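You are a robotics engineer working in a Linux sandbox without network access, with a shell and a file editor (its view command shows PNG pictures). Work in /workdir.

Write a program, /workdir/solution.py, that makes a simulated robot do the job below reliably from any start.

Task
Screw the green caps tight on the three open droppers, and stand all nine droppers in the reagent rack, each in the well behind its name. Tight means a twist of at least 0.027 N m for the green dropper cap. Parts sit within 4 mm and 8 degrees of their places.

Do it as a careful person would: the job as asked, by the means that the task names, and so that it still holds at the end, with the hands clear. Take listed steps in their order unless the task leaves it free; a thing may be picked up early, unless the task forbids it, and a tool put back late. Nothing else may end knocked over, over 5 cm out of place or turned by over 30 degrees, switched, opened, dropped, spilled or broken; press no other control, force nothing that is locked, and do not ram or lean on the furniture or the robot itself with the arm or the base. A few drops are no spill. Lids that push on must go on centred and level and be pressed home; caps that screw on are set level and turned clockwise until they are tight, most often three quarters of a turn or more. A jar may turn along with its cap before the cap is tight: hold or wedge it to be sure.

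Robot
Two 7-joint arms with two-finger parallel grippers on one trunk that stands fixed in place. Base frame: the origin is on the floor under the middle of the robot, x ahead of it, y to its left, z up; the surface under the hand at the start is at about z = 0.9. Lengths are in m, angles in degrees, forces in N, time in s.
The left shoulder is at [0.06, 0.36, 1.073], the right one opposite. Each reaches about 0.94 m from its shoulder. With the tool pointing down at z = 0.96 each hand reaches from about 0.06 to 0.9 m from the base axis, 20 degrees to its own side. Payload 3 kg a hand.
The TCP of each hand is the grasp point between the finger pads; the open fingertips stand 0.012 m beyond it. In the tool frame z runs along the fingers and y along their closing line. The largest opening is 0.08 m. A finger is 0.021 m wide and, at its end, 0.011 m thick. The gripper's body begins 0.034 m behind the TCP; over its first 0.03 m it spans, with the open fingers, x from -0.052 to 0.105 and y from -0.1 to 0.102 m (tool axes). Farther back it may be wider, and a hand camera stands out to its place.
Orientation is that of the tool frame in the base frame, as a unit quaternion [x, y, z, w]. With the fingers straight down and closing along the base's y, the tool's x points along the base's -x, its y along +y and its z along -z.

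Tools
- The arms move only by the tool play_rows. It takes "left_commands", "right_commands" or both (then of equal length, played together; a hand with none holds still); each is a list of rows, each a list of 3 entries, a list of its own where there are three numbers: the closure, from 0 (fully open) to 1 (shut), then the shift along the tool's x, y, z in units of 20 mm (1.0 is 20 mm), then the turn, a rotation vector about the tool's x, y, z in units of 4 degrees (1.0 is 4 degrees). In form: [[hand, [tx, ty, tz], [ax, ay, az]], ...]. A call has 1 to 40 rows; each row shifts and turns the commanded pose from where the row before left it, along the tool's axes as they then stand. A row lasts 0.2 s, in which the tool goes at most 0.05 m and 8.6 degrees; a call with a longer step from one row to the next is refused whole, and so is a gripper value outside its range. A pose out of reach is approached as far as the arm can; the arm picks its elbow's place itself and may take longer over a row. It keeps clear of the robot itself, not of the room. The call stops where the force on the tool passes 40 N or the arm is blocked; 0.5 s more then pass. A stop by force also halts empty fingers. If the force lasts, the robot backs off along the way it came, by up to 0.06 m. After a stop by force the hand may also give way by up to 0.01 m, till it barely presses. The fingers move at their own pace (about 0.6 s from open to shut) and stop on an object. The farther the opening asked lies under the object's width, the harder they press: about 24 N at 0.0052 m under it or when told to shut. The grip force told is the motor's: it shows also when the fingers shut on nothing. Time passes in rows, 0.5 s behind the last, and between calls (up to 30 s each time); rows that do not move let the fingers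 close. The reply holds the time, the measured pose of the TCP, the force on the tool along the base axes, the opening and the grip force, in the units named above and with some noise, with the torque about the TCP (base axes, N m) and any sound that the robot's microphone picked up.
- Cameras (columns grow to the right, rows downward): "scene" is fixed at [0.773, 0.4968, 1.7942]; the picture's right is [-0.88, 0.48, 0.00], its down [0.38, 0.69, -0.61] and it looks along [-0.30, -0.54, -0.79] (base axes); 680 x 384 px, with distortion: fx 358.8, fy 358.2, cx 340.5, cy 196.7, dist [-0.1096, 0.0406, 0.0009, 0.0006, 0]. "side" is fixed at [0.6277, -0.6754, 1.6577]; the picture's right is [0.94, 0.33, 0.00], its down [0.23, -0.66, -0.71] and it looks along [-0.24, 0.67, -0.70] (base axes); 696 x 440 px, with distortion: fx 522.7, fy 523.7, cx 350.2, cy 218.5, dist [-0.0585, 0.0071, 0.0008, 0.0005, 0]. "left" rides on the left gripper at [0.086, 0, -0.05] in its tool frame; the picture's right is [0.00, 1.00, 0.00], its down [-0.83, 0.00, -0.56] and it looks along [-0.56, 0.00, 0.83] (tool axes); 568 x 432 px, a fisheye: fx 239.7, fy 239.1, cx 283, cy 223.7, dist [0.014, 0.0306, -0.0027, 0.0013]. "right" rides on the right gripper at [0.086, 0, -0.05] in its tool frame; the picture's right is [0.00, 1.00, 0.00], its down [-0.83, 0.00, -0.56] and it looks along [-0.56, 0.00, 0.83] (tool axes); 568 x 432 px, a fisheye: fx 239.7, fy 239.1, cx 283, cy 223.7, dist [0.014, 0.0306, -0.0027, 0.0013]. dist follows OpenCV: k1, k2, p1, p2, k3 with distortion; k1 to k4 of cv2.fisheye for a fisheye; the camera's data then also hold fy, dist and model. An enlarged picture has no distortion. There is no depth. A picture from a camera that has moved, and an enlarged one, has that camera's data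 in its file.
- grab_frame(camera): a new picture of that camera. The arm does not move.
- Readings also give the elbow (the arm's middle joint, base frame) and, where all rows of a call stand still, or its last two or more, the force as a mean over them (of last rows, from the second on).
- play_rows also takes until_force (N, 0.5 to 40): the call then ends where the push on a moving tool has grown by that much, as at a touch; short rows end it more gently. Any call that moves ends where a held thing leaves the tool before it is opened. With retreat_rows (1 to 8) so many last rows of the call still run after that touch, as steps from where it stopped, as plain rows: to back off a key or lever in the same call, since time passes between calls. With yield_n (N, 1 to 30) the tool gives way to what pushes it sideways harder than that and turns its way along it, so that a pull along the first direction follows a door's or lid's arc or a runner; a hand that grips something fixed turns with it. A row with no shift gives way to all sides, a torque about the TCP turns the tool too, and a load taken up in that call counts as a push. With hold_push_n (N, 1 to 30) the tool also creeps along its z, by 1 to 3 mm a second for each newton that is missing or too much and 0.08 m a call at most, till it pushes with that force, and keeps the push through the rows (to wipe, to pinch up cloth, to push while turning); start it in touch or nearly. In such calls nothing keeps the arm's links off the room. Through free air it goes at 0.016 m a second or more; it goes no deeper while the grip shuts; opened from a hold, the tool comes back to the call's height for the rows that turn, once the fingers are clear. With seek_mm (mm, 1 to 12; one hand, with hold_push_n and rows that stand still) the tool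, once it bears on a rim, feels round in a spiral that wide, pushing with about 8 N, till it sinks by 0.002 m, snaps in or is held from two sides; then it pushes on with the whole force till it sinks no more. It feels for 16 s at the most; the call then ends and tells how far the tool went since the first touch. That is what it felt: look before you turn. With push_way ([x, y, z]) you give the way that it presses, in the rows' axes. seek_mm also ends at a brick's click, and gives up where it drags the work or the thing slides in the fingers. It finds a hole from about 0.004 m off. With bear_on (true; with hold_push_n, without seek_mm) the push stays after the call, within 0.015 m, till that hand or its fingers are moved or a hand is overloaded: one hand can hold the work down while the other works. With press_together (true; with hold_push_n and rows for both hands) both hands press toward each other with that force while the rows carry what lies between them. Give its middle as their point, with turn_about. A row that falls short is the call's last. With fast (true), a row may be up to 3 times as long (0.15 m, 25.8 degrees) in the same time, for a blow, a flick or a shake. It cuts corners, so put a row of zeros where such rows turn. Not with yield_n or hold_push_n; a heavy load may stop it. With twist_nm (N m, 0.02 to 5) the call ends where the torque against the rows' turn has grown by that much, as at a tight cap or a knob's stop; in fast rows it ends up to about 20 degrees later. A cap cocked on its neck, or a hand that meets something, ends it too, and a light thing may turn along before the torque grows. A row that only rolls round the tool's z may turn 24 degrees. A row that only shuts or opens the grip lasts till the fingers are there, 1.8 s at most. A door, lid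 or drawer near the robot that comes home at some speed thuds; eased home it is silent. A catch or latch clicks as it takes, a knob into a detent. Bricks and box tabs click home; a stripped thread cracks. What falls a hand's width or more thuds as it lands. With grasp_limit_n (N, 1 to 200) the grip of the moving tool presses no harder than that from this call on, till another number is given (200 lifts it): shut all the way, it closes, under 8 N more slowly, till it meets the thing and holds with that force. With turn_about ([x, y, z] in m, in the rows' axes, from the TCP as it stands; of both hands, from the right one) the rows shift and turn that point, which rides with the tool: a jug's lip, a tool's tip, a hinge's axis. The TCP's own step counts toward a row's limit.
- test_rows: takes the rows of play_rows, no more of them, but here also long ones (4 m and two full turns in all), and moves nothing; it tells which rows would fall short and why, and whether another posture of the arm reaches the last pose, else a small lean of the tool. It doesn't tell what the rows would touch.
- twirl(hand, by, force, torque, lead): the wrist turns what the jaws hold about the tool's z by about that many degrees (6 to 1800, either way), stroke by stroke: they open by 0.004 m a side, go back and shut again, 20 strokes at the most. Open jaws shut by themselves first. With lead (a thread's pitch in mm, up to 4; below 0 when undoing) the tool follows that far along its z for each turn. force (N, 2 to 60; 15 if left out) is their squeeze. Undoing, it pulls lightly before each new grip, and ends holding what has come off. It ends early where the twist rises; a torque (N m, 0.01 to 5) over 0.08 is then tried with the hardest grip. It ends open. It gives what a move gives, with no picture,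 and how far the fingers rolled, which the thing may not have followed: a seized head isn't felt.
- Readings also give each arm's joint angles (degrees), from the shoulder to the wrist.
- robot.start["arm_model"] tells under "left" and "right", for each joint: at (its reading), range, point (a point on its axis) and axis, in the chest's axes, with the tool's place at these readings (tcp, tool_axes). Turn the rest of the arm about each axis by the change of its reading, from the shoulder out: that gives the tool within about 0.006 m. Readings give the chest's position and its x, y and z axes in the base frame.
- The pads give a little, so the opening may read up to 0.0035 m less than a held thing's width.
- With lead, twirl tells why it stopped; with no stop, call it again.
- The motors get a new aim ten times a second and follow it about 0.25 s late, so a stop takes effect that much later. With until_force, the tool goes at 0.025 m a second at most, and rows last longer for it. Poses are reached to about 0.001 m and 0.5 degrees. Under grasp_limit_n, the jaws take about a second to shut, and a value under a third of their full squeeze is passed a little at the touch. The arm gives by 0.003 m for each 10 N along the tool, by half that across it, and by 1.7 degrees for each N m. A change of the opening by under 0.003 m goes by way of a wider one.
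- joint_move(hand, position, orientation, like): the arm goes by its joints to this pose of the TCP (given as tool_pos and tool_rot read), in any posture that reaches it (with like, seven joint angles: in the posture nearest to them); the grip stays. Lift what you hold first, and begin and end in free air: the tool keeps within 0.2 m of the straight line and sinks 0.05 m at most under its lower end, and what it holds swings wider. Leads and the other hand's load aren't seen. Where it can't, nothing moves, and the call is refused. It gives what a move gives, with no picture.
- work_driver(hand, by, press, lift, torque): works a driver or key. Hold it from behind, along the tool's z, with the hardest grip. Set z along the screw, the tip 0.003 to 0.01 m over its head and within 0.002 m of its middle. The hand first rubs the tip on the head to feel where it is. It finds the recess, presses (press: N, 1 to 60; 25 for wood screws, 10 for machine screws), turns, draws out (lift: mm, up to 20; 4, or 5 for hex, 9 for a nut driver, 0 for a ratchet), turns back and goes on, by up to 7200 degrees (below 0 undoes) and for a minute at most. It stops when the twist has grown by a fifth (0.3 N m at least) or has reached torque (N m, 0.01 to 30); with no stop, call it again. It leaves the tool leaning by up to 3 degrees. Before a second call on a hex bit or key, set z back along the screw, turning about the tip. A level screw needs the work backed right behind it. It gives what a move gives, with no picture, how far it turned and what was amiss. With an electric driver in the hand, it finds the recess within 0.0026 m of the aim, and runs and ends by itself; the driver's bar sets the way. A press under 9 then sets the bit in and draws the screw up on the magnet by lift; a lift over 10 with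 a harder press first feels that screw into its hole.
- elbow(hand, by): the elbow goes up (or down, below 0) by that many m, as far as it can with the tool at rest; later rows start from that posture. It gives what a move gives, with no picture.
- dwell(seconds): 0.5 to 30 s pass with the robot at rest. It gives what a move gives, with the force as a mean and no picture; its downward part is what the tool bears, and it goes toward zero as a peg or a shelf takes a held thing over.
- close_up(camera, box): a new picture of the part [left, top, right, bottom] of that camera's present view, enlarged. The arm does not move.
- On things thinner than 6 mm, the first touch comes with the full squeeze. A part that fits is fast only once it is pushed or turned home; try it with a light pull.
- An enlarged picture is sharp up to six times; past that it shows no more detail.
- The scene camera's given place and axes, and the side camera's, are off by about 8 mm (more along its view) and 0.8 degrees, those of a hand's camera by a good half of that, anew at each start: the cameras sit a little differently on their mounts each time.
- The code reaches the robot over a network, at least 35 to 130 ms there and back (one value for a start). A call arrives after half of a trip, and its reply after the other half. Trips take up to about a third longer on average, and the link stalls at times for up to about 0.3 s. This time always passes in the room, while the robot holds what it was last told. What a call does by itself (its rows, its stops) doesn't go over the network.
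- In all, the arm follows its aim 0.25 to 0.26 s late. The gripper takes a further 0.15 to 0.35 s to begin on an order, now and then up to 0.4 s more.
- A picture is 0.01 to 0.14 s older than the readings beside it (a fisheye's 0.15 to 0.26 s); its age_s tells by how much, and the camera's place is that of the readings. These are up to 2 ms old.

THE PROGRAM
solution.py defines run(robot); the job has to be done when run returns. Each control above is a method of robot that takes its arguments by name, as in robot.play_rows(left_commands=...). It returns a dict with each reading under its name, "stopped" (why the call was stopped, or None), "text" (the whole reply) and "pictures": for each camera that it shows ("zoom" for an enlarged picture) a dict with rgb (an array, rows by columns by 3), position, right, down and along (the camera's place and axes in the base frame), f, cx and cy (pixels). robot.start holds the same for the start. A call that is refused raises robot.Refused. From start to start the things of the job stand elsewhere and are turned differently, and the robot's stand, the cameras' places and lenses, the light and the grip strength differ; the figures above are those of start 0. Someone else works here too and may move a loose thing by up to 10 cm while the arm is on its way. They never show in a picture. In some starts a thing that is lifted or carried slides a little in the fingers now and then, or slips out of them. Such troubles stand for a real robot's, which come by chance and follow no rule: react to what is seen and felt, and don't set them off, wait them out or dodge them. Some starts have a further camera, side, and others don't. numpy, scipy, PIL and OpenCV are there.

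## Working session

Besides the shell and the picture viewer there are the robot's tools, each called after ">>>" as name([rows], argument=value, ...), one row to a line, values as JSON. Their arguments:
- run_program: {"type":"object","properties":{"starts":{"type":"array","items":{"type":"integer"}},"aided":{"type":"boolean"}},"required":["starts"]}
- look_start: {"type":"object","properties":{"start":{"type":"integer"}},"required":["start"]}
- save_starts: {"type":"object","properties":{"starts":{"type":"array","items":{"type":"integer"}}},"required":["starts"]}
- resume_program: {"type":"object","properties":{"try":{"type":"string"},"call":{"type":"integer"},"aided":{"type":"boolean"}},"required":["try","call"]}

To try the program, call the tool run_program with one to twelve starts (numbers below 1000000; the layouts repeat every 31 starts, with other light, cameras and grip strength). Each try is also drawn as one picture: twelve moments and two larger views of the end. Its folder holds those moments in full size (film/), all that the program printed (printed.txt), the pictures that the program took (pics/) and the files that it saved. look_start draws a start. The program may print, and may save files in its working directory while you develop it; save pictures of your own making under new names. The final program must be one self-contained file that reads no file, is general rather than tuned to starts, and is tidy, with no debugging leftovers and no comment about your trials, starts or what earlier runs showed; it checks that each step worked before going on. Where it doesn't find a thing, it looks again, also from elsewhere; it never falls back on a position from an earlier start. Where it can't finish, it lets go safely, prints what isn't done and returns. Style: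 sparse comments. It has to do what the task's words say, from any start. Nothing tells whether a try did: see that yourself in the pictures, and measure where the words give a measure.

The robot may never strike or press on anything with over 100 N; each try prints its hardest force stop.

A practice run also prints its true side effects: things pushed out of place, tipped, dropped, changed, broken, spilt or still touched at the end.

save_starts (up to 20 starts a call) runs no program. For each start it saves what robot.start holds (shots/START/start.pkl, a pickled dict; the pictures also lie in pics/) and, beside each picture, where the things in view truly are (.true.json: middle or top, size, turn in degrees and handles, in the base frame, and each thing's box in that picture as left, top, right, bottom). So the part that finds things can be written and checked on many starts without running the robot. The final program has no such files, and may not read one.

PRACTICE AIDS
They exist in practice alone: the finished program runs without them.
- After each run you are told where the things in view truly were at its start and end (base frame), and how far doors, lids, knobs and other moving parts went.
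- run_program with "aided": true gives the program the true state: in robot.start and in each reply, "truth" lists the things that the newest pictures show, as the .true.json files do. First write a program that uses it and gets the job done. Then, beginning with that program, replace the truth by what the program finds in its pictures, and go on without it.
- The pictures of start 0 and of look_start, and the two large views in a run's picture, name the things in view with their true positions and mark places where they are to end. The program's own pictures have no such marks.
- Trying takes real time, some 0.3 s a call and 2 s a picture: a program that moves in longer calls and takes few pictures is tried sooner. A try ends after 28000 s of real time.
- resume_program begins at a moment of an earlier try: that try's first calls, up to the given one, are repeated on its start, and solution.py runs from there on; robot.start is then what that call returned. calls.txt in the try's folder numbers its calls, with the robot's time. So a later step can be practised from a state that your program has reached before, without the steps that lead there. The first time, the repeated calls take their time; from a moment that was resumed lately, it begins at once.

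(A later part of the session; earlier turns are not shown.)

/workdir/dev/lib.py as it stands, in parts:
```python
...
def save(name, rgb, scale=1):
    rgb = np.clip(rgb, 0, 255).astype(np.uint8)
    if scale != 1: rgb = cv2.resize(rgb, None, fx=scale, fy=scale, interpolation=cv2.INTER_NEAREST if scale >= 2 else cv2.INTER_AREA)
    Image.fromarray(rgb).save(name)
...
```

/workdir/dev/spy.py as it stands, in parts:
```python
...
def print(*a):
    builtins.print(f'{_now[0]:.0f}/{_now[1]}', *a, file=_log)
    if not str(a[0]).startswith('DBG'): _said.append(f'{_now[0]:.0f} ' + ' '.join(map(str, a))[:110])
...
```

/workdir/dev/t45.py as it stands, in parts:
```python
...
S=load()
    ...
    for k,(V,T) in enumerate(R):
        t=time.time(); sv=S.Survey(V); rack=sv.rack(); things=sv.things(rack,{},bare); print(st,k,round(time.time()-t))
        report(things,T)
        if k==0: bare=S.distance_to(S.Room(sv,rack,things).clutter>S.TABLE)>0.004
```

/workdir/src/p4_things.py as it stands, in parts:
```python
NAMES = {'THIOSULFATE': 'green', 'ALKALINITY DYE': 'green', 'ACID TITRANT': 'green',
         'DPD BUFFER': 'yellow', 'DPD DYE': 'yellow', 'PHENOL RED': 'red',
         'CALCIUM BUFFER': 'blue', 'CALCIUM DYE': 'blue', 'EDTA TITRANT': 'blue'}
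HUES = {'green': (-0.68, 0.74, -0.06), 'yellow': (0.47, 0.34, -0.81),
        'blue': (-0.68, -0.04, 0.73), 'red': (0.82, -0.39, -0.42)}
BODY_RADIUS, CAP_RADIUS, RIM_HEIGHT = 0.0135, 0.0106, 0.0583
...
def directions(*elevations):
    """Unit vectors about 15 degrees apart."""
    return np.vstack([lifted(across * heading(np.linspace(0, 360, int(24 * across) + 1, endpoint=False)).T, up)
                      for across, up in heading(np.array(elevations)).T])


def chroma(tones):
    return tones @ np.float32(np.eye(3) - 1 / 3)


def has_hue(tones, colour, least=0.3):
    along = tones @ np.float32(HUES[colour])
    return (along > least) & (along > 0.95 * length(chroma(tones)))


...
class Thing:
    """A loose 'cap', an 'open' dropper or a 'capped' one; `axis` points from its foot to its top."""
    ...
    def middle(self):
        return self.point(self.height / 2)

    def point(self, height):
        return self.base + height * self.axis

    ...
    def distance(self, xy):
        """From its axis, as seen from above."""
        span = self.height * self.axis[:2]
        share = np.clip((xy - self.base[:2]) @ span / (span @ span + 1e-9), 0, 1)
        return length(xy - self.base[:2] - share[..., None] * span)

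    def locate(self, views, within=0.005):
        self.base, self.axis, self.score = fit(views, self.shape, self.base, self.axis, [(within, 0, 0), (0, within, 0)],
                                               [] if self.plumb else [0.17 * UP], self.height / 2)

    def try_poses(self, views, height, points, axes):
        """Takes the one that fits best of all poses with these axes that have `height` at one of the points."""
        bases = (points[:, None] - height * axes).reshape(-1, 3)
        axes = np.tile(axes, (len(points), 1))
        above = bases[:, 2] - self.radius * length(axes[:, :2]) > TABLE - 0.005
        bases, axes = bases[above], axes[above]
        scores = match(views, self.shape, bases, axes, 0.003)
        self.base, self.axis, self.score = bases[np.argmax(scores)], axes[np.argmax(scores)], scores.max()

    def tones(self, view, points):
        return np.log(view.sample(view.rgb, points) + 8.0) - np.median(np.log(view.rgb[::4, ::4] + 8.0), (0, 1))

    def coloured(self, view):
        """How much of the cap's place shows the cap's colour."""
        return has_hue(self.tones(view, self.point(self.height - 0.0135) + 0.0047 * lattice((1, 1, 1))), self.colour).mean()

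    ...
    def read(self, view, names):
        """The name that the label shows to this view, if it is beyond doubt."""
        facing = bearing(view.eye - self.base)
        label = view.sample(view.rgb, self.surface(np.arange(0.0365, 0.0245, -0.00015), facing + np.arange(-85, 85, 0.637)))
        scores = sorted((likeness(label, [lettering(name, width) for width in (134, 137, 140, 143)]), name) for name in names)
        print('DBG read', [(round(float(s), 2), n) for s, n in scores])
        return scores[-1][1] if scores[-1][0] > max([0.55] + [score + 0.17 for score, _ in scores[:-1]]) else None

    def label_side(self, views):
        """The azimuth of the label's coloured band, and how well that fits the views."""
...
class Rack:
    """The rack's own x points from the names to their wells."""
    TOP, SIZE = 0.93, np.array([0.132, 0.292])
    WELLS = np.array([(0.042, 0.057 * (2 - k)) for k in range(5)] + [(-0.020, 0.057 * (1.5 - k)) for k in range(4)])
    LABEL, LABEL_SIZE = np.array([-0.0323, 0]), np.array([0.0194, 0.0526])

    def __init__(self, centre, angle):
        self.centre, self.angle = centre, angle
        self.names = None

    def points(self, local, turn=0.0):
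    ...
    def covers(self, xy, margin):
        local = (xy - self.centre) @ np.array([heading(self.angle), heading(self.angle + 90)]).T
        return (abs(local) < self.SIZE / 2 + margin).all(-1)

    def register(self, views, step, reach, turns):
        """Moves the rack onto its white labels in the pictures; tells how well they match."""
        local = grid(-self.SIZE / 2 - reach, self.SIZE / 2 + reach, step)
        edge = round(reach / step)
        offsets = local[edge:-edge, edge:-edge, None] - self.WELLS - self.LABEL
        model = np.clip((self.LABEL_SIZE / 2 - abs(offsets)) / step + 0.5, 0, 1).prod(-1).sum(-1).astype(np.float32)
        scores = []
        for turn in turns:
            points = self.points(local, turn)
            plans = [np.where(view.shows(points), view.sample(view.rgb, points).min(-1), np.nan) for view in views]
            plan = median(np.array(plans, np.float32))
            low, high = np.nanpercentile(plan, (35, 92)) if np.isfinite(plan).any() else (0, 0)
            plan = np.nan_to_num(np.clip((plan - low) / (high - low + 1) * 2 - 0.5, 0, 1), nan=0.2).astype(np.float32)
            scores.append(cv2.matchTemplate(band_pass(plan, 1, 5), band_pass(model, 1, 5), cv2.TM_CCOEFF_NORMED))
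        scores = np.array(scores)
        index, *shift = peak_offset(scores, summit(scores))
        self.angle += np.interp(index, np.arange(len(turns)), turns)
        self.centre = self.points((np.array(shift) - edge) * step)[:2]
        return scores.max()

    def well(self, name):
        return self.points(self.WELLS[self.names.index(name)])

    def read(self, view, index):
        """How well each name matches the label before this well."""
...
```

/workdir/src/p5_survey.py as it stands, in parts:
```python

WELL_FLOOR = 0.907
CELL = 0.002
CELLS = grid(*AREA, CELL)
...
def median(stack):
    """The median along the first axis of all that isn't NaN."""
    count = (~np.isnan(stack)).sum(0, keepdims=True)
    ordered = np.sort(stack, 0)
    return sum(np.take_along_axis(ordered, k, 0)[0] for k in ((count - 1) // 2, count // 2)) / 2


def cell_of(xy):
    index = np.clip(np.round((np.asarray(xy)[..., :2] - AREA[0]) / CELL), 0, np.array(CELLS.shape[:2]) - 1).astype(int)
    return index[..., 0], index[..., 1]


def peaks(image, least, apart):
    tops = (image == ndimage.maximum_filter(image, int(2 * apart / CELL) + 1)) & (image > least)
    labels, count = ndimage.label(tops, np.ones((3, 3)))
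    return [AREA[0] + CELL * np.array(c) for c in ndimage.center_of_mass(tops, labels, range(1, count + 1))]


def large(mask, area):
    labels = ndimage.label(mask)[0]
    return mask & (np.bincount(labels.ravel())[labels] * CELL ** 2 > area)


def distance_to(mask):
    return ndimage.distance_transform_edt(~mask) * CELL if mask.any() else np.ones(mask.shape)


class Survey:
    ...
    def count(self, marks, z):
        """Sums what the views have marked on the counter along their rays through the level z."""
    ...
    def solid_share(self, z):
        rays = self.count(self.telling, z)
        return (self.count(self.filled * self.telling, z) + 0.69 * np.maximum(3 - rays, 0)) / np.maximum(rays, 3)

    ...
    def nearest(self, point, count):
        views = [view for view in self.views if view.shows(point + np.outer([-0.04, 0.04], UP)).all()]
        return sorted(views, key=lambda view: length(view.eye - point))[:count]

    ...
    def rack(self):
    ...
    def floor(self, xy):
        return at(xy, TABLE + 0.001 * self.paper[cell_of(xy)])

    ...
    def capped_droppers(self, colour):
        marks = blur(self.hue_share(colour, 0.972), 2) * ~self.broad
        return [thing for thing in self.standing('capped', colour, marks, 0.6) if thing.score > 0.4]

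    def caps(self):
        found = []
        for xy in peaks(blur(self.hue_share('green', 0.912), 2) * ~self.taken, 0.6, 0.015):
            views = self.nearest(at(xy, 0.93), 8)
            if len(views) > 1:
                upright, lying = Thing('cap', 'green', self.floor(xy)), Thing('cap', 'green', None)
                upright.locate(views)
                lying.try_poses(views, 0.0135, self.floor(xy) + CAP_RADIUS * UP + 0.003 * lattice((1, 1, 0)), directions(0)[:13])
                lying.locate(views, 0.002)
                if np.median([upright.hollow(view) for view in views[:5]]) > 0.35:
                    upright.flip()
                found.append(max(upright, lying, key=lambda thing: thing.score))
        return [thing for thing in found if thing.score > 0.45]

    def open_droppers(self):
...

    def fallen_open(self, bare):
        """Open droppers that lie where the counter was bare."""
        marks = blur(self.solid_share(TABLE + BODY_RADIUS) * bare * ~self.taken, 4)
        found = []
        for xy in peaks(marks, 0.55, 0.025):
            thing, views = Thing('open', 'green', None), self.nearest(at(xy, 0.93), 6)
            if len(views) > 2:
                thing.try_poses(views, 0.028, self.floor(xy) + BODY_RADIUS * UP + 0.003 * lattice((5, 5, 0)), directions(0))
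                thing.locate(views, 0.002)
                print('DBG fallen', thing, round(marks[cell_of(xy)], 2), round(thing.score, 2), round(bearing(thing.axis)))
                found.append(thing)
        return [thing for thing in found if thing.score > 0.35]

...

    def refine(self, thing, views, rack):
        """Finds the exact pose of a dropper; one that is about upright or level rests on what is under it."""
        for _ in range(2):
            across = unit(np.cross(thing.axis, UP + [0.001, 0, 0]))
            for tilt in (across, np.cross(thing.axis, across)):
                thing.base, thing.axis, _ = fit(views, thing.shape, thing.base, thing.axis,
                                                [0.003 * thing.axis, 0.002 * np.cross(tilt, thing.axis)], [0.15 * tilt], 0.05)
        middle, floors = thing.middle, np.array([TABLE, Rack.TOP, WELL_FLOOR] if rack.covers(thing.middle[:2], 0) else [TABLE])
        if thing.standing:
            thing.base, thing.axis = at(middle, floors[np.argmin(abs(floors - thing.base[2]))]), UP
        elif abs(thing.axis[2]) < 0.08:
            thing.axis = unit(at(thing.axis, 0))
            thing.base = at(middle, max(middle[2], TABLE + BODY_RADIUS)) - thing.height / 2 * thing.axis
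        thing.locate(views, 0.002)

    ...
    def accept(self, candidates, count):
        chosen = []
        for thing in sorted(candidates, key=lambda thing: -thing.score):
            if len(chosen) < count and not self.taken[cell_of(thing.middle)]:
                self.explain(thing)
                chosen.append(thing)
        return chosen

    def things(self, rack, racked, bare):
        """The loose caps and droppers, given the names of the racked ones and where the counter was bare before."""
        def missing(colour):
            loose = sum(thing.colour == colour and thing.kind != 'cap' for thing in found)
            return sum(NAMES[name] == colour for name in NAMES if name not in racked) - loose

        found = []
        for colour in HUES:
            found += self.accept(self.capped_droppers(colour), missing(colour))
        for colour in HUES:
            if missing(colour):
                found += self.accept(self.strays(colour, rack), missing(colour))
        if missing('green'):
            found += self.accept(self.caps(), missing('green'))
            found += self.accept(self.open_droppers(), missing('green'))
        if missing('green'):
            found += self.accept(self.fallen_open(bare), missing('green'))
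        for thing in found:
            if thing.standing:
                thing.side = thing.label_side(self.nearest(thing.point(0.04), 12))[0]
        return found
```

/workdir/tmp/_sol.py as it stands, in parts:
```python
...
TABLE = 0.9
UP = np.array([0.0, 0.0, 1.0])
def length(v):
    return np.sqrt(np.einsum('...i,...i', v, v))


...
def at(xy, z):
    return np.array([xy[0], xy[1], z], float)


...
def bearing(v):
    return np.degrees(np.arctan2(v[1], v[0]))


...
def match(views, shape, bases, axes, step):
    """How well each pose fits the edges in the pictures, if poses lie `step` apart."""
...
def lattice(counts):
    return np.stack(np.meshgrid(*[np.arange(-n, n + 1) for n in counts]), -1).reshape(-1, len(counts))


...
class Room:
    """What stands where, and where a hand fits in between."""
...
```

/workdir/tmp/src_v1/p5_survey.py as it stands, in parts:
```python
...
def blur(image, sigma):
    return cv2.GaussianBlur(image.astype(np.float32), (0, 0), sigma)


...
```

```bash
cd /workdir; python3 - <<'E'
p='/workdir/src/p4_things.py'; s=open(p).read()
a=s.index('    def try_poses('); b=s.index('    def tones(')
s=s[:a]+'''    def try_poses(self, views, bases, axes):
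        scores = match(views, self.shape, bases, axes, 0.003)
        self.base, self.axis, self.score = bases[np.argmax(scores)], axes[np.argmax(scores)], scores.max()

'''+s[b:]
s=s.replace('''def chroma(tones):''','''def poses_through(points, height, axes):
    """Bases and axes of all poses that have `height` at one of the points."""
    return (points[:, None] - height * axes).reshape(-1, 3), np.tile(axes, (len(points), 1))


def chroma(tones):''')
s=s.replace("    TOP, SIZE = 0.93, np.array([0.132, 0.292])","    TOP, FLOOR, SIZE = 0.93, 0.907, np.array([0.132, 0.292])")
s=s.replace('''    def register(self''','''    def bears(self, bases, axes):
        """In which poses a dropper rests on the rack or the counter without being inside them."""
        points = bases + np.multiply.outer((0.0, 0.04, 0.08), axes)
        bottoms = points[..., 2] - 0.012 * length(axes[:, :2])
        tops = np.where(self.covers(points[..., :2], 0), self.TOP, TABLE)
        in_well = length(points[..., None, :2] - self.points(self.WELLS)[:, :2]).min(-1) < 0.01
        floors = np.where(in_well & (axes[:, 2] > 0.7), self.FLOOR, tops)
        return ((bottoms - floors).min(0) > -0.004) & ((bottoms - tops).min(0) < 0.006)

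    def register(self''')
open(p,'w').write(s)
p='/workdir/src/p5_survey.py'; s=open(p).read()
s=s.replace("WELL_FLOOR = 0.907\n","").replace("WELL_FLOOR","Rack.FLOOR")
s=s.replace('''                lying.try_poses(views, 0.0135, self.floor(xy) + CAP_RADIUS * UP + 0.003 * lattice((1, 1, 0)), directions(0)[:13])
''','''                middles = self.floor(xy) + CAP_RADIUS * UP + 0.003 * lattice((1, 1, 0))
                lying.try_poses(views, *poses_through(middles, 0.0135, directions(0)[:13]))
''')
a=s.index('    def fallen_open('); b=s.index('    def refine(')
s=s[:a]+'''    def solid_body(self, thing):
        points = [thing.point(height) for height in (0.01, 0.025, 0.04)]
        return np.mean([blur(self.solid_share(point[2]), 1.5)[cell_of(point)] for point in points])

    def fallen_open(self, free):
        """Open droppers that lie in the free area."""
        marks = blur(self.solid_share(TABLE + BODY_RADIUS) * free * ~(self.taken | self.broad), 4)
        found = []
        for xy in peaks(marks, 0.55, 0.025):
            thing, views = Thing('open', 'green', None), self.nearest(at(xy, 0.93), 6)
            if len(views) > 2:
                middles = self.floor(xy) + BODY_RADIUS * UP + 0.003 * lattice((5, 5, 0))
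                thing.try_poses(views, *poses_through(middles, 0.028, directions(0)))
                thing.locate(views, 0.002)
                print('DBG fallen', thing, round(marks[cell_of(xy)], 2), round(thing.score, 2), round(self.solid_body(thing), 2), round(bearing(thing.axis)))
                found.append(thing)
        return [thing for thing in found if thing.score > 0.35 and self.solid_body(thing) > 0.6]

    def strays(self, colour, rack, free):
        """Capped droppers in the free area in any pose: lying, leaning, on the rack or in a well."""
        strength = self.plan[rack.covers(CELLS, 0)] @ np.float32(HUES[colour])
        vivid = has_hue(np.nan_to_num(self.tones), colour, max(np.percentile(strength, 70) + 0.08, 0.3))
        levels = np.arange(0.912, 1.005, 0.005)
        marks = np.array([blur(self.count(vivid, z) / np.maximum(self.count(self.seen, z), 3), 2.5) for z in levels])
        found = []
        for xy in peaks(marks.max(0) * free, 0.5, 0.015):
            column = marks[(slice(None), *cell_of(xy))]
            cap = at(xy, np.median(levels[column > column.max() - 0.05]))
            thing, views = Thing('capped', colour, None), self.nearest(cap, 6)
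            bases, axes = poses_through(cap + lattice((1, 1, 2)) * [0.003, 0.003, 0.004], 0.0715, directions(*range(-30, 91, 15)))
            resting = rack.bears(bases, axes)
            if len(views) > 2 and resting.any():
                thing.try_poses(views, bases[resting], axes[resting])
                self.refine(thing, views, rack)
                print('DBG stray', thing, round(column.max(), 2), round(thing.score, 2), round(self.solid_body(thing), 2), thing.middle[2].round(3), thing.axis.round(2), np.median([thing.coloured(view) for view in views]).round(2), rack.bears(thing.base[None], thing.axis[None]))
                if thing.score > 0.45 and self.solid_body(thing) > 0.6 and rack.bears(thing.base[None], thing.axis[None]).all():
                    thing.score *= column.max()
                    found.append(thing)
        return found

'''+s[b:]
a=s.index('    def things(self')
s=s[:a]+'''    def things(self, rack, racked, free):
        """The loose caps and droppers, given the racked ones; fallen ones are sought in the free area."""
        def missing(colour):
            return list(NAMES.values()).count(colour) - sum(thing.colour == colour for thing in racked + droppers)

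        droppers, caps = [], []
        for colour in HUES:
            droppers += self.accept(self.capped_droppers(colour), missing(colour))
        if missing('green'):
            caps = self.accept(self.caps(), missing('green'))
            droppers += self.accept(self.open_droppers(), missing('green'))
        for thing in racked + droppers:
            thing.side = thing.label_side(self.nearest(thing.point(0.04), 12))[0]
            free = free & (thing.distance(CELLS) > 0.017)
        for colour in HUES:
            if missing(colour):
                fallen = self.strays(colour, rack, free) + (self.fallen_open(free) if colour == 'green' else [])
                droppers += self.accept(fallen, missing(colour))
        capped = [thing.point(0.0715) for thing in droppers if thing.kind == 'capped']
        return droppers + [cap for cap in caps if all(length(cap.middle - point) > 0.012 for point in capped)]
'''
open(p,'w').write(s)
s=open('/workdir/dev/t45.py').read()
s=s.replace("sv.things(rack,{},bare)","sv.things(rack,[],bare)").replace("bare=S.distance_to(S.Room(sv,rack,things).clutter>S.TABLE)>0.004","bare=(S.distance_to(S.Room(sv,rack,things).clutter>S.TABLE)>0.004)|rack.covers(S.CELLS,0.03)")
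open('/workdir/dev/t45.py','w').write(s)
E
python3 dev/t45.py 4 6 11 > tmp/o1 2>&1 & python3 dev/t45.py 7 8 > tmp/o2 2>&1; wait; cat tmp/o1 tmp/o2 | sed 's/DBG //; s/capped dropper at//; s/open dropper at/open/'
```

```text
4 0 13
stray green  (0.518, 0.258) 0.82 0.46 0.04 0.925 [-0.47 -0.78 -0.41] 0.98 [ True]
stray green  (0.699, 0.094) 0.94 0.49 0.94 0.914 [-0.  1.  0.] 1.0 [ True]
stray green  (0.840, 0.047) 0.94 0.41 0.45 0.914 [-0.76 -0.65  0.  ] 1.0 [ True]
stray green  (0.852, 0.088) 0.57 0.35 0.75 0.948 [-0.23 -0.02  0.97] 0.0 [ True]
fallen green open (0.469, 0.124) 0.97 0.55 1.0 -64
fallen green open (0.609, -0.316) 0.99 0.5 1.0 -131
fallen green open (0.699, 0.101) 0.94 0.4 0.89 101
fallen green open (0.720, 0.517) 0.65 0.29 0.61 -75
fallen green open (0.827, -0.096) 0.81 0.28 0.9 153
fallen green open (0.834, -0.448) 0.76 0.52 0.88 -121
fallen green open (0.953, -0.128) 0.56 0.4 0.57 -46
stray yellow  (0.338, -0.195) 0.96 0.6 0.68 0.944 [-0.91 -0.41  0.  ] 1.0 [ True]
stray yellow  (0.414, -0.227) 0.96 0.71 0.69 0.972 [0. 0. 1.] 1.0 [ True]
stray yellow  (0.858, 0.129) 0.6 0.36 0.34 0.919 [-0.   -0.98  0.2 ] 0.61 [ True]
stray blue  (0.346, -0.211) 0.6 0.56 0.73 0.974 [-0.23  0.29  0.93] 1.0 [ True]
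stray blue  (0.343, -0.157) 0.56 0.43 0.73 0.945 [-0.18  0.97 -0.18] 1.0 [ True]
stray blue  (0.370, -0.327) 0.81 0.57 0.69 0.942 [-0.73 -0.57 -0.37] 0.74 [False]
stray blue  (0.353, -0.208) 0.66 0.57 0.69 0.934 [ 0.12 -0.99  0.  ] 0.96 [False]
stray blue  (0.392, -0.220) 0.57 0.63 0.69 0.97 [-0.19 -0.49  0.85] 1.0 [ True]
stray blue  (0.367, -0.292) 0.71 0.64 0.69 0.952 [ 0.65 -0.09  0.76] 0.67 [ True]
stray blue  (0.431, -0.261) 0.68 0.47 0.44 0.929 [-1.   -0.03  0.  ] 0.96 [False]
stray blue  (0.399, -0.331) 0.89 0.61 0.67 0.961 [ 0.33  0.52 -0.79] 1.0 [False]
stray blue  (0.386, -0.355) 0.85 0.53 0.69 0.941 [ 0.91 -0.41  0.  ] 1.0 [ True]
stray blue  (0.383, -0.209) 0.75 0.57 0.7 0.945 [ 0.91  0.19 -0.37] 0.91 [False]
stray blue  (0.608, -0.319) 0.85 0.64 1.0 0.914 [-0.62 -0.78  0.  ] 1.0 [ True]
stray blue  (0.964, -0.112) 0.52 0.41 0.98 0.922 [-0.54 -0.79  0.3 ] 0.85 [ True]
stray blue  (0.938, -0.037) 0.57 0.48 0.9 0.927 [ 0.72 -0.66 -0.21] 0.89 [False]
4 1 52
    green open (0.469, 0.124) 0.55 alkalinity dye dropper [-0.4  0.3  0.5] tilt 90 90
    green open (0.834, -0.448) 0.52 edta titrant dropper [ 225.3 -130.8    0.5] tilt 90 90
    yellow  (0.414, -0.227) 0.68 dpd dye dropper [-0.5 -0.5  0.5] tilt 0 0
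    yellow  (0.338, -0.195) 0.58 dpd buffer dropper [0.1 0.5 0.9] tilt 90 90
    blue  (0.608, -0.319) 0.55 edta titrant dropper [0.1 0.  0.5] tilt 90 90
    green cap at (0.504, 0.236) 0.96 green dropper cap [ 0.6 -0.5  0.5] tilt 180 180
    green cap at (0.700, 0.123) 0.75 green dropper cap [ 0.1 -0.  -0.4] tilt 90 90
    MISSED acid titrant dropper [0.676, 0.096, 0.913] 90
6 0 12
stray green  (0.282, 0.020) 0.53 0.5 0.0 0.928 [-0.7   0.42 -0.57] 0.74 [ True]
stray green  (0.845, 0.125) 0.94 0.4 0.53 0.91 [-0.77  0.63 -0.1 ] 1.0 [False]
stray green  (0.858, 0.099) 0.58 0.35 0.95 0.95 [-0.22 -0.54  0.81] 0.52 [False]
stray green  (0.951, 0.038) 0.94 0.62 0.27 0.919 [ 0.85  0.13 -0.51] 0.83 [False]
fallen green open (0.463, 0.255) 0.98 0.44 1.0 130
fallen green open (0.496, -0.228) 0.99 0.48 0.99 157
fallen green open (0.604, 0.117) 0.94 0.33 0.89 -47
fallen green open (0.723, 0.517) 0.58 0.28 0.8 -80
fallen green open (0.717, 0.609) 0.61 0.3 0.86 94
fallen green open (0.857, -0.088) 0.59 0.24 0.62 12
stray yellow  (0.361, -0.258) 0.97 0.68 0.73 0.972 [0. 0. 1.] 1.0 [ True]
stray yellow  (0.622, -0.047) 0.5 0.53 0.69 0.942 [0. 0. 1.] 1.0 [ True]
stray yellow  (0.629, -0.055) 0.51 0.47 0.56 0.947 [-0.24  0.23  0.94] 1.0 [ True]
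stray yellow  (0.833, 0.129) 0.6 0.37 0.66 0.92 [ 0.61 -0.64  0.47] 0.44 [False]
stray blue  (0.370, -0.326) 0.75 0.6 0.69 0.942 [-0.71 -0.59 -0.39] 0.89 [False]
stray blue  (0.376, -0.176) 0.81 0.65 0.69 0.947 [-0.84  0.06 -0.55] 1.0 [False]
stray blue  (0.391, -0.334) 0.86 0.6 0.72 0.948 [ 0.59  0.57 -0.57] 1.0 [False]
stray blue  (0.438, -0.244) 0.91 0.54 0.68 0.924 [-0.86 -0.5   0.1 ] 1.0 [False]
stray blue  (0.386, -0.359) 0.8 0.56 0.69 0.939 [ 0.92 -0.4   0.  ] 1.0 [ True]
stray blue  (0.382, -0.217) 0.87 0.63 0.69 0.937 [ 0.84  0.45 -0.31] 1.0 [False]
stray blue  (0.439, -0.160) 0.87 0.53 0.1 0.924 [-0.9   0.43  0.  ] 1.0 [False]
stray blue  (0.482, -0.226) 0.9 0.64 0.69 0.914 [ 1.   -0.01  0.  ] 1.0 [ True]
stray blue  (0.943, -0.060) 0.5 0.43 0.9 0.937 [-0.78  0.13  0.61] 0.69 [ True]
stray blue  (0.963, -0.096) 0.53 0.43 0.91 0.919 [-0.55  0.74  0.39] 0.72 [False]
6 1 52
    green open (0.496, -0.228) 0.48 calcium buffer dropper [16.4 -2.   0.5] tilt 90 90
    green open (0.463, 0.255) 0.44 alkalinity dye dropper [ 0.7 -0.   0.5] tilt 90 90
    yellow  (0.361, -0.258) 0.66 dpd dye dropper [0.3 0.9 0.5] tilt 0 0
    blue  (0.386, -0.359) 0.45 calcium buffer dropper [ -95.3 -131.8   25.7] tilt 90 90
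    green cap at (0.985, 0.043) 0.72 green dropper cap [ 2.5  0.8 -0.4] tilt 90 90
    green cap at (0.252, 0.034) 0.69 green dropper cap [ 1.6 -0.5 -0.4] tilt 90 90
    MISSED acid titrant dropper [0.6, 0.122, 0.913] 90
    MISSED calcium buffer dropper [0.48, -0.226, 0.913] 90
11 0 13
stray green  (0.496, 0.260) 0.94 0.44 0.04 0.912 [-0.2  -0.97 -0.13] 1.0 [False]
stray green  (0.817, 0.052) 0.94 0.38 0.16 0.924 [-0.82 -0.43 -0.38] 1.0 [ True]
stray green  (0.847, 0.174) 0.97 0.4 0.24 0.916 [-0.84  0.47 -0.26] 1.0 [False]
stray green  (0.867, 0.079) 0.56 0.33 1.0 0.942 [-0.69  0.43  0.59] 0.15 [False]
fallen green open (0.451, 0.315) 0.99 0.52 1.0 -39
fallen green open (0.487, -0.092) 0.99 0.42 0.95 -20
fallen green open (0.588, 0.440) 0.57 0.35 0.72 -123
fallen green open (0.650, 0.117) 0.91 0.36 0.9 -1
fallen green open (0.713, 0.605) 0.58 0.31 0.94 94
stray yellow  (0.503, -0.093) 0.99 0.55 0.78 0.914 [-1.   -0.01  0.  ] 1.0 [ True]
stray yellow  (0.857, 0.135) 0.6 0.36 0.34 0.921 [-0.22 -0.94  0.25] 0.44 [ True]
stray blue  (0.338, -0.340) 0.89 0.59 0.7 0.946 [-0.22 -0.97  0.09] 1.0 [ True]
stray blue  (0.375, -0.313) 0.93 0.7 0.68 0.972 [0. 0. 1.] 1.0 [ True]
stray blue  (0.437, -0.266) 0.86 0.5 0.24 0.925 [-0.98  0.2   0.  ] 1.0 [False]
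stray blue  (0.382, -0.353) 0.79 0.55 0.69 0.94 [ 0.81 -0.52 -0.28] 1.0 [False]
stray blue  (0.395, -0.335) 0.88 0.58 0.76 0.953 [ 0.48  0.64 -0.6 ] 0.96 [False]
stray blue  (0.381, -0.218) 0.85 0.63 0.69 0.933 [ 0.87  0.47 -0.16] 0.96 [False]
stray blue  (0.437, -0.134) 0.86 0.55 0.46 0.925 [-0.94 -0.35  0.  ] 1.0 [False]
11 1 39
    green open (0.451, 0.315) 0.52 alkalinity dye dropper [ 1.  -0.1  0.5] tilt 90 90
    green open (0.487, -0.092) 0.42 dpd buffer dropper [-16.6   1.1   0.5] tilt 90 90
    blue  (0.375, -0.313) 0.65 calcium buffer dropper [-0.1  0.5  0.5] tilt 0 0
    blue  (0.338, -0.340) 0.53 calcium dye dropper [ 2.  -0.4  2.5] tilt 85 90
    green cap at (0.490, 0.232) 0.81 green dropper cap [ 0.8  1.  -0.4] tilt 90 90
    green cap at (0.820, 0.189) 0.64 green dropper cap [ 0.1  0.8 -0.4] tilt 90 90
    MISSED acid titrant dropper [0.65, 0.116, 0.913] 90
    MISSED dpd buffer dropper [0.504, -0.093, 0.913] 90
7 0 13
stray green  (0.511, 0.306) 0.97 0.44 0.04 0.913 [-0.99 -0.14 -0.09] 1.0 [ True]
stray green  (0.700, 0.059) 0.93 0.38 0.08 0.914 [ 0.95 -0.3   0.  ] 0.89 [ True]
stray green  (0.813, 0.166) 0.97 0.38 0.01 0.914 [-0.84 -0.55  0.  ] 1.0 [ True]
stray green  (0.861, 0.074) 0.56 0.31 0.98 0.944 [-0.35  0.33  0.88] 0.44 [ True]
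fallen green open (0.289, -0.381) 0.66 0.46 0.87 46
fallen green open (0.472, 0.057) 0.98 0.58 1.0 -69
fallen green open (0.684, -0.261) 0.59 0.35 0.43 86
fallen green open (0.712, 0.606) 0.59 0.36 0.99 93
fallen green open (0.745, -0.015) 0.98 0.46 1.0 15
fallen green open (0.731, 0.520) 0.69 0.31 0.78 -91
fallen green open (0.757, -0.012) 0.98 0.42 1.0 -150
fallen green open (0.797, 0.481) 0.67 0.27 0.7 177
fallen green open (0.957, -0.128) 0.71 0.41 0.92 43
stray yellow  (0.857, 0.134) 0.6 0.37 0.35 0.92 [-0.19 -0.95  0.23] 0.44 [ True]
stray yellow  (0.857, 0.094) 0.6 0.36 0.54 0.92 [0.04 1.   0.09] 0.37 [ True]
stray blue  (0.360, -0.170) 0.53 0.47 0.69 0.945 [-0.89  0.46  0.  ] 0.67 [ True]
stray blue  (0.438, -0.135) 0.85 0.53 0.23 0.926 [-0.95 -0.31  0.  ] 1.0 [False]
stray blue  (0.399, -0.332) 0.86 0.59 0.76 0.958 [ 0.33  0.62 -0.71] 1.0 [False]
stray blue  (0.438, -0.270) 0.9 0.51 0.24 0.925 [-0.95  0.31  0.  ] 1.0 [False]
stray blue  (0.384, -0.354) 0.81 0.51 0.74 0.942 [ 0.9  -0.42 -0.13] 1.0 [False]
stray blue  (0.394, -0.226) 0.88 0.56 0.72 0.956 [ 0.68  0.59 -0.44] 1.0 [ True]
stray blue  (0.747, -0.013) 0.91 0.6 1.0 0.914 [0.95 0.32 0.  ] 1.0 [ True]
stray blue  (0.939, -0.057) 0.52 0.52 0.65 0.939 [ 0.76 -0.13 -0.64] 0.96 [ True]
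stray red  (0.365, -0.274) 0.95 0.72 0.7 0.972 [0. 0. 1.] 1.0 [ True]
7 1 52
    green open (0.472, 0.057) 0.58 alkalinity dye dropper [0.8 0.8 0.5] tilt 90 90
    blue  (0.747, -0.013) 0.55 calcium buffer dropper [0.1 0.2 0.5] tilt 90 90
    red  (0.365, -0.274) 0.68 phenol red dropper [-1.   0.1  0.5] tilt 0 0
    green cap at (0.483, 0.302) 0.79 green dropper cap [-0.2  0.5 -0.4] tilt 90 89
    green cap at (0.790, 0.151) 0.68 green dropper cap [ 0.8  1.5 -0.4] tilt 90 90
    MISSED dpd buffer dropper [0.223, -0.326, 0.913] 90
8 0 14
stray green  (0.533, 0.090) 0.84 0.51 0.99 0.912 [-0.93 -0.36 -0.12] 0.69 [False]
stray green  (0.697, 0.232) 0.96 0.42 0.06 0.905 [ 0.85 -0.51  0.12] 1.0 [False]
stray green  (0.729, -0.047) 0.93 0.38 0.03 0.93 [ 0.72 -0.46 -0.52] 1.0 [ True]
stray green  (0.856, 0.017) 0.51 0.33 0.71 0.947 [-0.09 -0.47  0.88] 0.93 [ True]
fallen green open (0.551, 0.102) 0.97 0.6 0.98 -129
fallen green open (0.608, 0.144) 0.97 0.37 0.74 -155
fallen green open (0.727, 0.493) 0.68 0.28 0.91 -169
fallen green open (0.958, -0.186) 0.85 0.4 0.85 45
fallen green open (0.939, 0.311) 0.63 0.31 0.91 -133
stray yellow  (0.309, -0.409) 0.91 0.61 0.69 0.943 [-1.   -0.06  0.  ] 0.96 [ True]
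stray red  (0.348, -0.444) 0.95 0.64 0.69 0.945 [-1.   -0.05  0.  ] 0.96 [ True]
8 1 34
    green open (0.551, 0.102) 0.60 alkalinity dye dropper [-0.9  0.3  1.5] tilt 90 90
    green open (0.958, -0.186) 0.40 green dropper cap [ 205.6 -123.6    0.5] tilt 90 0
    yellow  (0.309, -0.409) 0.56 dpd buffer dropper [-0.3 -0.1  0.5] tilt 90 90
    red  (0.348, -0.444) 0.61 phenol red dropper [0.4 0.4 3. ] tilt 90 92
    green cap at (0.502, 0.079) 0.92 green dropper cap [ 0.5 -0.6  0.5] tilt 180 180
    green cap at (0.721, 0.218) 0.63 green dropper cap [ 0.3  0.1 -0.4] tilt 90 90
    MISSED thiosulfate dropper [0.636, 0.156, 0.914] 90
```

```bash
cd /workdir; python3 - <<'E'
p='/workdir/src/p5_survey.py'; s=open(p).read()
a=s.index('    def fallen_open('); b=s.index('    def refine(')
s=s[:a]+'''    def fallen_open(self, free):
        """Open droppers that lie in the free area."""
        solid = blur(self.solid_share(TABLE + BODY_RADIUS) * free, 1.5)
        found = []
        for xy in peaks(blur(solid, 4) * ~(self.taken | self.broad), 0.8, 0.025):
            thing, views = Thing('open', 'green', None), self.nearest(at(xy, 0.93), 6)
            bases, axes = poses_through(self.floor(xy) + BODY_RADIUS * UP + 0.003 * lattice((5, 5, 0)), 0.028, directions(0))
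            filled = np.mean([solid[cell_of(bases + height * axes + side * np.cross(axes, UP))] for height, side in
                              ((0.004, -0.008), (0.004, 0.008), (0.042, -0.008), (0.042, 0.008), (0.055, 0), (0.064, 0))], 0)
            if len(views) > 2:
                thing.try_poses(views, bases[filled > filled.max() - 0.1], axes[filled > filled.max() - 0.1])
                thing.locate(views, 0.002)
                thing.score += filled.max() - 0.85
                print('DBG fallen', thing, round(filled.max(), 2), round(thing.score, 2), round(bearing(thing.axis)))
                found.append(thing)
        return [thing for thing in found if thing.score > 0.28]

    def strays(self, colour, rack, free):
        """Capped droppers in the free area in any pose: lying, leaning, on the rack or in a well."""
        marked = self.hues[colour]
        if colour == 'blue':
            # The caps are of a stronger blue than the rack's top, and lighter than its shady parts.
            top = np.median(self.plan[rack.covers(CELLS, 0) & has_hue(self.plan, colour)], 0)
            tones = np.nan_to_num(self.tones)
            marked = has_hue(tones, colour, top @ HUES[colour] + 0.08) & (tones[..., 2] > top[2] - 0.15)
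        levels = np.arange(0.912, 1.005, 0.005)
        marks = np.array([blur(self.count(marked, z) / np.maximum(self.count(self.seen, z), 3), 2.5) for z in levels])
        found = []
        for xy in peaks(marks.max(0) * free, 0.5, 0.015):
            column = marks[(slice(None), *cell_of(xy))]
            cap = at(xy, np.median(levels[column > column.max() - 0.05]))
            thing, views = Thing('capped', colour, None), self.nearest(cap, 6)
            bases, axes = poses_through(cap + lattice((1, 1, 2)) * [0.003, 0.003, 0.004], 0.0715, directions(*range(-30, 91, 15)))
            resting = rack.bears(bases, axes)
            if len(views) > 2 and resting.any():
                thing.try_poses(views, bases[resting], axes[resting])
                self.refine(thing, views, rack)
                print('DBG stray', thing, round(column.max(), 2), round(thing.score, 2), round(self.solid_body(thing), 2), thing.middle[2].round(3), thing.axis.round(2), rack.bears(thing.base[None], thing.axis[None])) if thing.score > 0.45 else 0
                if thing.score > 0.45 and self.solid_body(thing) > 0.6 and rack.bears(thing.base[None], thing.axis[None]).all():
                    thing.score *= column.max() * (0.85 if 0.1 < abs(thing.axis[2]) < 0.99 else 1)
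                    found.append(thing)
        return [thing for thing in found if thing.score > 0.3]

'''+s[b:]
s=s.replace('''        for colour in HUES:
            if missing(colour):
                fallen''','''        for colour in sorted(HUES, key='green'.__eq__):
            if missing(colour):
                fallen''')
s=s.replace("            thing.side = thing.label_side(self.nearest(thing.point(0.04), 12))[0]\n            free = free & (thing.distance(CELLS) > 0.017)\n","            thing.side = thing.label_side(self.nearest(thing.point(0.04), 12))[0]\n            free = free & (thing.distance(CELLS) > 0.017)\n")
open(p,'w').write(s)
s=open('/workdir/dev/t45.py').read()
s=s.replace("bare=(S.distance_to(S.Room(sv,rack,things).clutter>S.TABLE)>0.004)|rack.covers(S.CELLS,0.03)","bare=(~S.large(~(sv.ground|sv.taken),0.0004)&(S.Room(sv,rack,things).clutter==S.TABLE))|rack.covers(S.CELLS,0.04); save(f'/workdir/tmp/free{st}.png',np.where(bare[...,None],np.exp(sv.plan)*110,np.exp(sv.plan)*110*[1,.4,.4])[::-1,::-1])")
open('/workdir/dev/t45.py','w').write(s)
E
python3 dev/t45.py 4 6 11 > tmp/o1 2>&1 & python3 dev/t45.py 7 8 > tmp/o2 2>&1; wait; cat tmp/o1 tmp/o2 | sed 's/DBG //; s/capped dropper at//; s/open dropper at/open/' | grep -v "green cap at"; python3 -c "
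from PIL import Image; import numpy as np
I=[np.array(Image.open(f'/workdir/tmp/free{s}.png')) for s in (4,6,8,11)]
Image.fromarray(np.vstack([np.hstack(I[:2]),np.hstack(I[2:])])).save('/workdir/tmp/a.png')"
```

```text
4 0 13
stray yellow  (0.338, -0.195) 0.96 0.6 0.68 0.944 [-0.91 -0.41  0.  ] [ True]
stray yellow  (0.414, -0.227) 0.96 0.71 0.69 0.972 [0. 0. 1.] [ True]
stray blue  (0.608, -0.319) 0.82 0.64 1.0 0.914 [-0.62 -0.78  0.  ] [ True]
stray green  (0.518, 0.258) 0.82 0.46 0.04 0.925 [-0.47 -0.78 -0.41] [ True]
stray green  (0.699, 0.094) 0.94 0.49 0.94 0.914 [-0.  1.  0.] [ True]
fallen green open (0.469, 0.124) 0.98 0.68 -64
fallen green open (0.692, 0.099) 0.92 0.46 84
fallen green open (0.849, -0.087) 0.68 0.1 157
fallen green open (0.857, -0.441) 0.77 0.27 -175
4 1 28
    yellow  (0.414, -0.227) 0.68 dpd dye dropper [-0.5 -0.5  0.5] tilt 0 0
    yellow  (0.338, -0.195) 0.58 dpd buffer dropper [0.1 0.5 0.9] tilt 90 90
    blue  (0.608, -0.319) 0.53 edta titrant dropper [0.1 0.  0.5] tilt 90 90
    green open (0.469, 0.124) 0.68 alkalinity dye dropper [-0.4  0.3  0.5] tilt 90 90
    MISSED acid titrant dropper [0.676, 0.096, 0.913] 90
6 0 12
stray yellow  (0.361, -0.258) 0.97 0.68 0.73 0.972 [0. 0. 1.] [ True]
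stray yellow  (0.622, -0.047) 0.5 0.53 0.69 0.942 [0. 0. 1.] [ True]
stray yellow  (0.629, -0.055) 0.51 0.47 0.56 0.947 [-0.24  0.23  0.94] [ True]
stray blue  (0.482, -0.226) 0.89 0.64 0.73 0.914 [ 1.   -0.01  0.  ] [ True]
stray green  (0.280, 0.022) 0.74 0.5 0.0 0.927 [-0.7   0.42 -0.57] [ True]
stray green  (0.951, 0.038) 0.94 0.62 0.27 0.919 [ 0.85  0.13 -0.51] [False]
fallen green open (0.463, 0.255) 0.98 0.56 130
fallen green open (0.608, 0.118) 0.87 0.35 132
6 1 29
    yellow  (0.361, -0.258) 0.66 dpd dye dropper [0.3 0.9 0.5] tilt 0 0
    blue  (0.482, -0.226) 0.57 calcium buffer dropper [-0.2  0.2  0.5] tilt 90 90
    green open (0.463, 0.255) 0.56 alkalinity dye dropper [ 0.7 -0.   0.5] tilt 90 90
    green open (0.608, 0.118) 0.35 acid titrant dropper [ 7.9 -4.1  1.5] tilt 90 90
    MISSED acid titrant dropper [0.6, 0.122, 0.913] 90
11 0 13
stray yellow  (0.503, -0.093) 0.99 0.55 0.99 0.914 [-1.   -0.01  0.  ] [ True]
stray blue  (0.336, -0.339) 0.81 0.63 0.7 0.943 [-0.3  -0.95  0.  ] [ True]
stray blue  (0.375, -0.312) 0.61 0.7 0.68 0.972 [0. 0. 1.] [ True]
fallen green open (0.451, 0.315) 0.98 0.65 -39
fallen green open (0.650, 0.117) 0.78 0.29 -1
11 1 25
    yellow  (0.503, -0.093) 0.54 dpd buffer dropper [0.5 0.3 0.5] tilt 90 90
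    blue  (0.336, -0.339) 0.51 calcium dye dropper [ 0.3  0.5 -0.4] tilt 90 90
    blue  (0.375, -0.312) 0.43 calcium buffer dropper [-0.   0.6  0.5] tilt 0 0
    green open (0.451, 0.315) 0.65 alkalinity dye dropper [ 1.  -0.1  0.5] tilt 90 90
    green open (0.650, 0.117) 0.29 acid titrant dropper [0.5 1.5 1.5] tilt 90 90
7 0 13
stray blue  (0.747, -0.013) 0.89 0.6 1.0 0.914 [0.95 0.31 0.  ] [ True]
stray red  (0.365, -0.274) 0.95 0.72 0.7 0.972 [0. 0. 1.] [ True]
fallen green open (0.472, 0.057) 0.99 0.72 -69
7 1 26
    blue  (0.747, -0.013) 0.54 calcium buffer dropper [0.  0.2 0.5] tilt 90 90
    red  (0.365, -0.274) 0.68 phenol red dropper [-1.   0.1  0.5] tilt 0 0
    green open (0.472, 0.057) 0.72 alkalinity dye dropper [0.8 0.8 0.5] tilt 90 90
    MISSED dpd buffer dropper [0.223, -0.326, 0.913] 90
8 0 13
stray yellow  (0.309, -0.409) 0.91 0.61 0.69 0.943 [-1.   -0.06  0.  ] [ True]
stray red  (0.348, -0.444) 0.95 0.64 0.69 0.945 [-1.   -0.05  0.  ] [ True]
stray green  (0.533, 0.090) 0.84 0.51 0.99 0.912 [-0.93 -0.36 -0.12] [False]
fallen green open (0.551, 0.102) 0.98 0.73 -129
fallen green open (0.636, 0.155) 0.92 0.43 -31
fallen green open (0.944, -0.174) 0.76 0.25 80
8 1 26
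    yellow  (0.309, -0.409) 0.56 dpd buffer dropper [-0.3 -0.1  0.5] tilt 90 90
    red  (0.348, -0.444) 0.61 phenol red dropper [0.4 0.4 3. ] tilt 90 92
    green open (0.551, 0.102) 0.73 alkalinity dye dropper [-0.9  0.3  1.5] tilt 90 90
    green open (0.636, 0.155) 0.43 thiosulfate dropper [-0.4 -0.7  0.5] tilt 90 90
```

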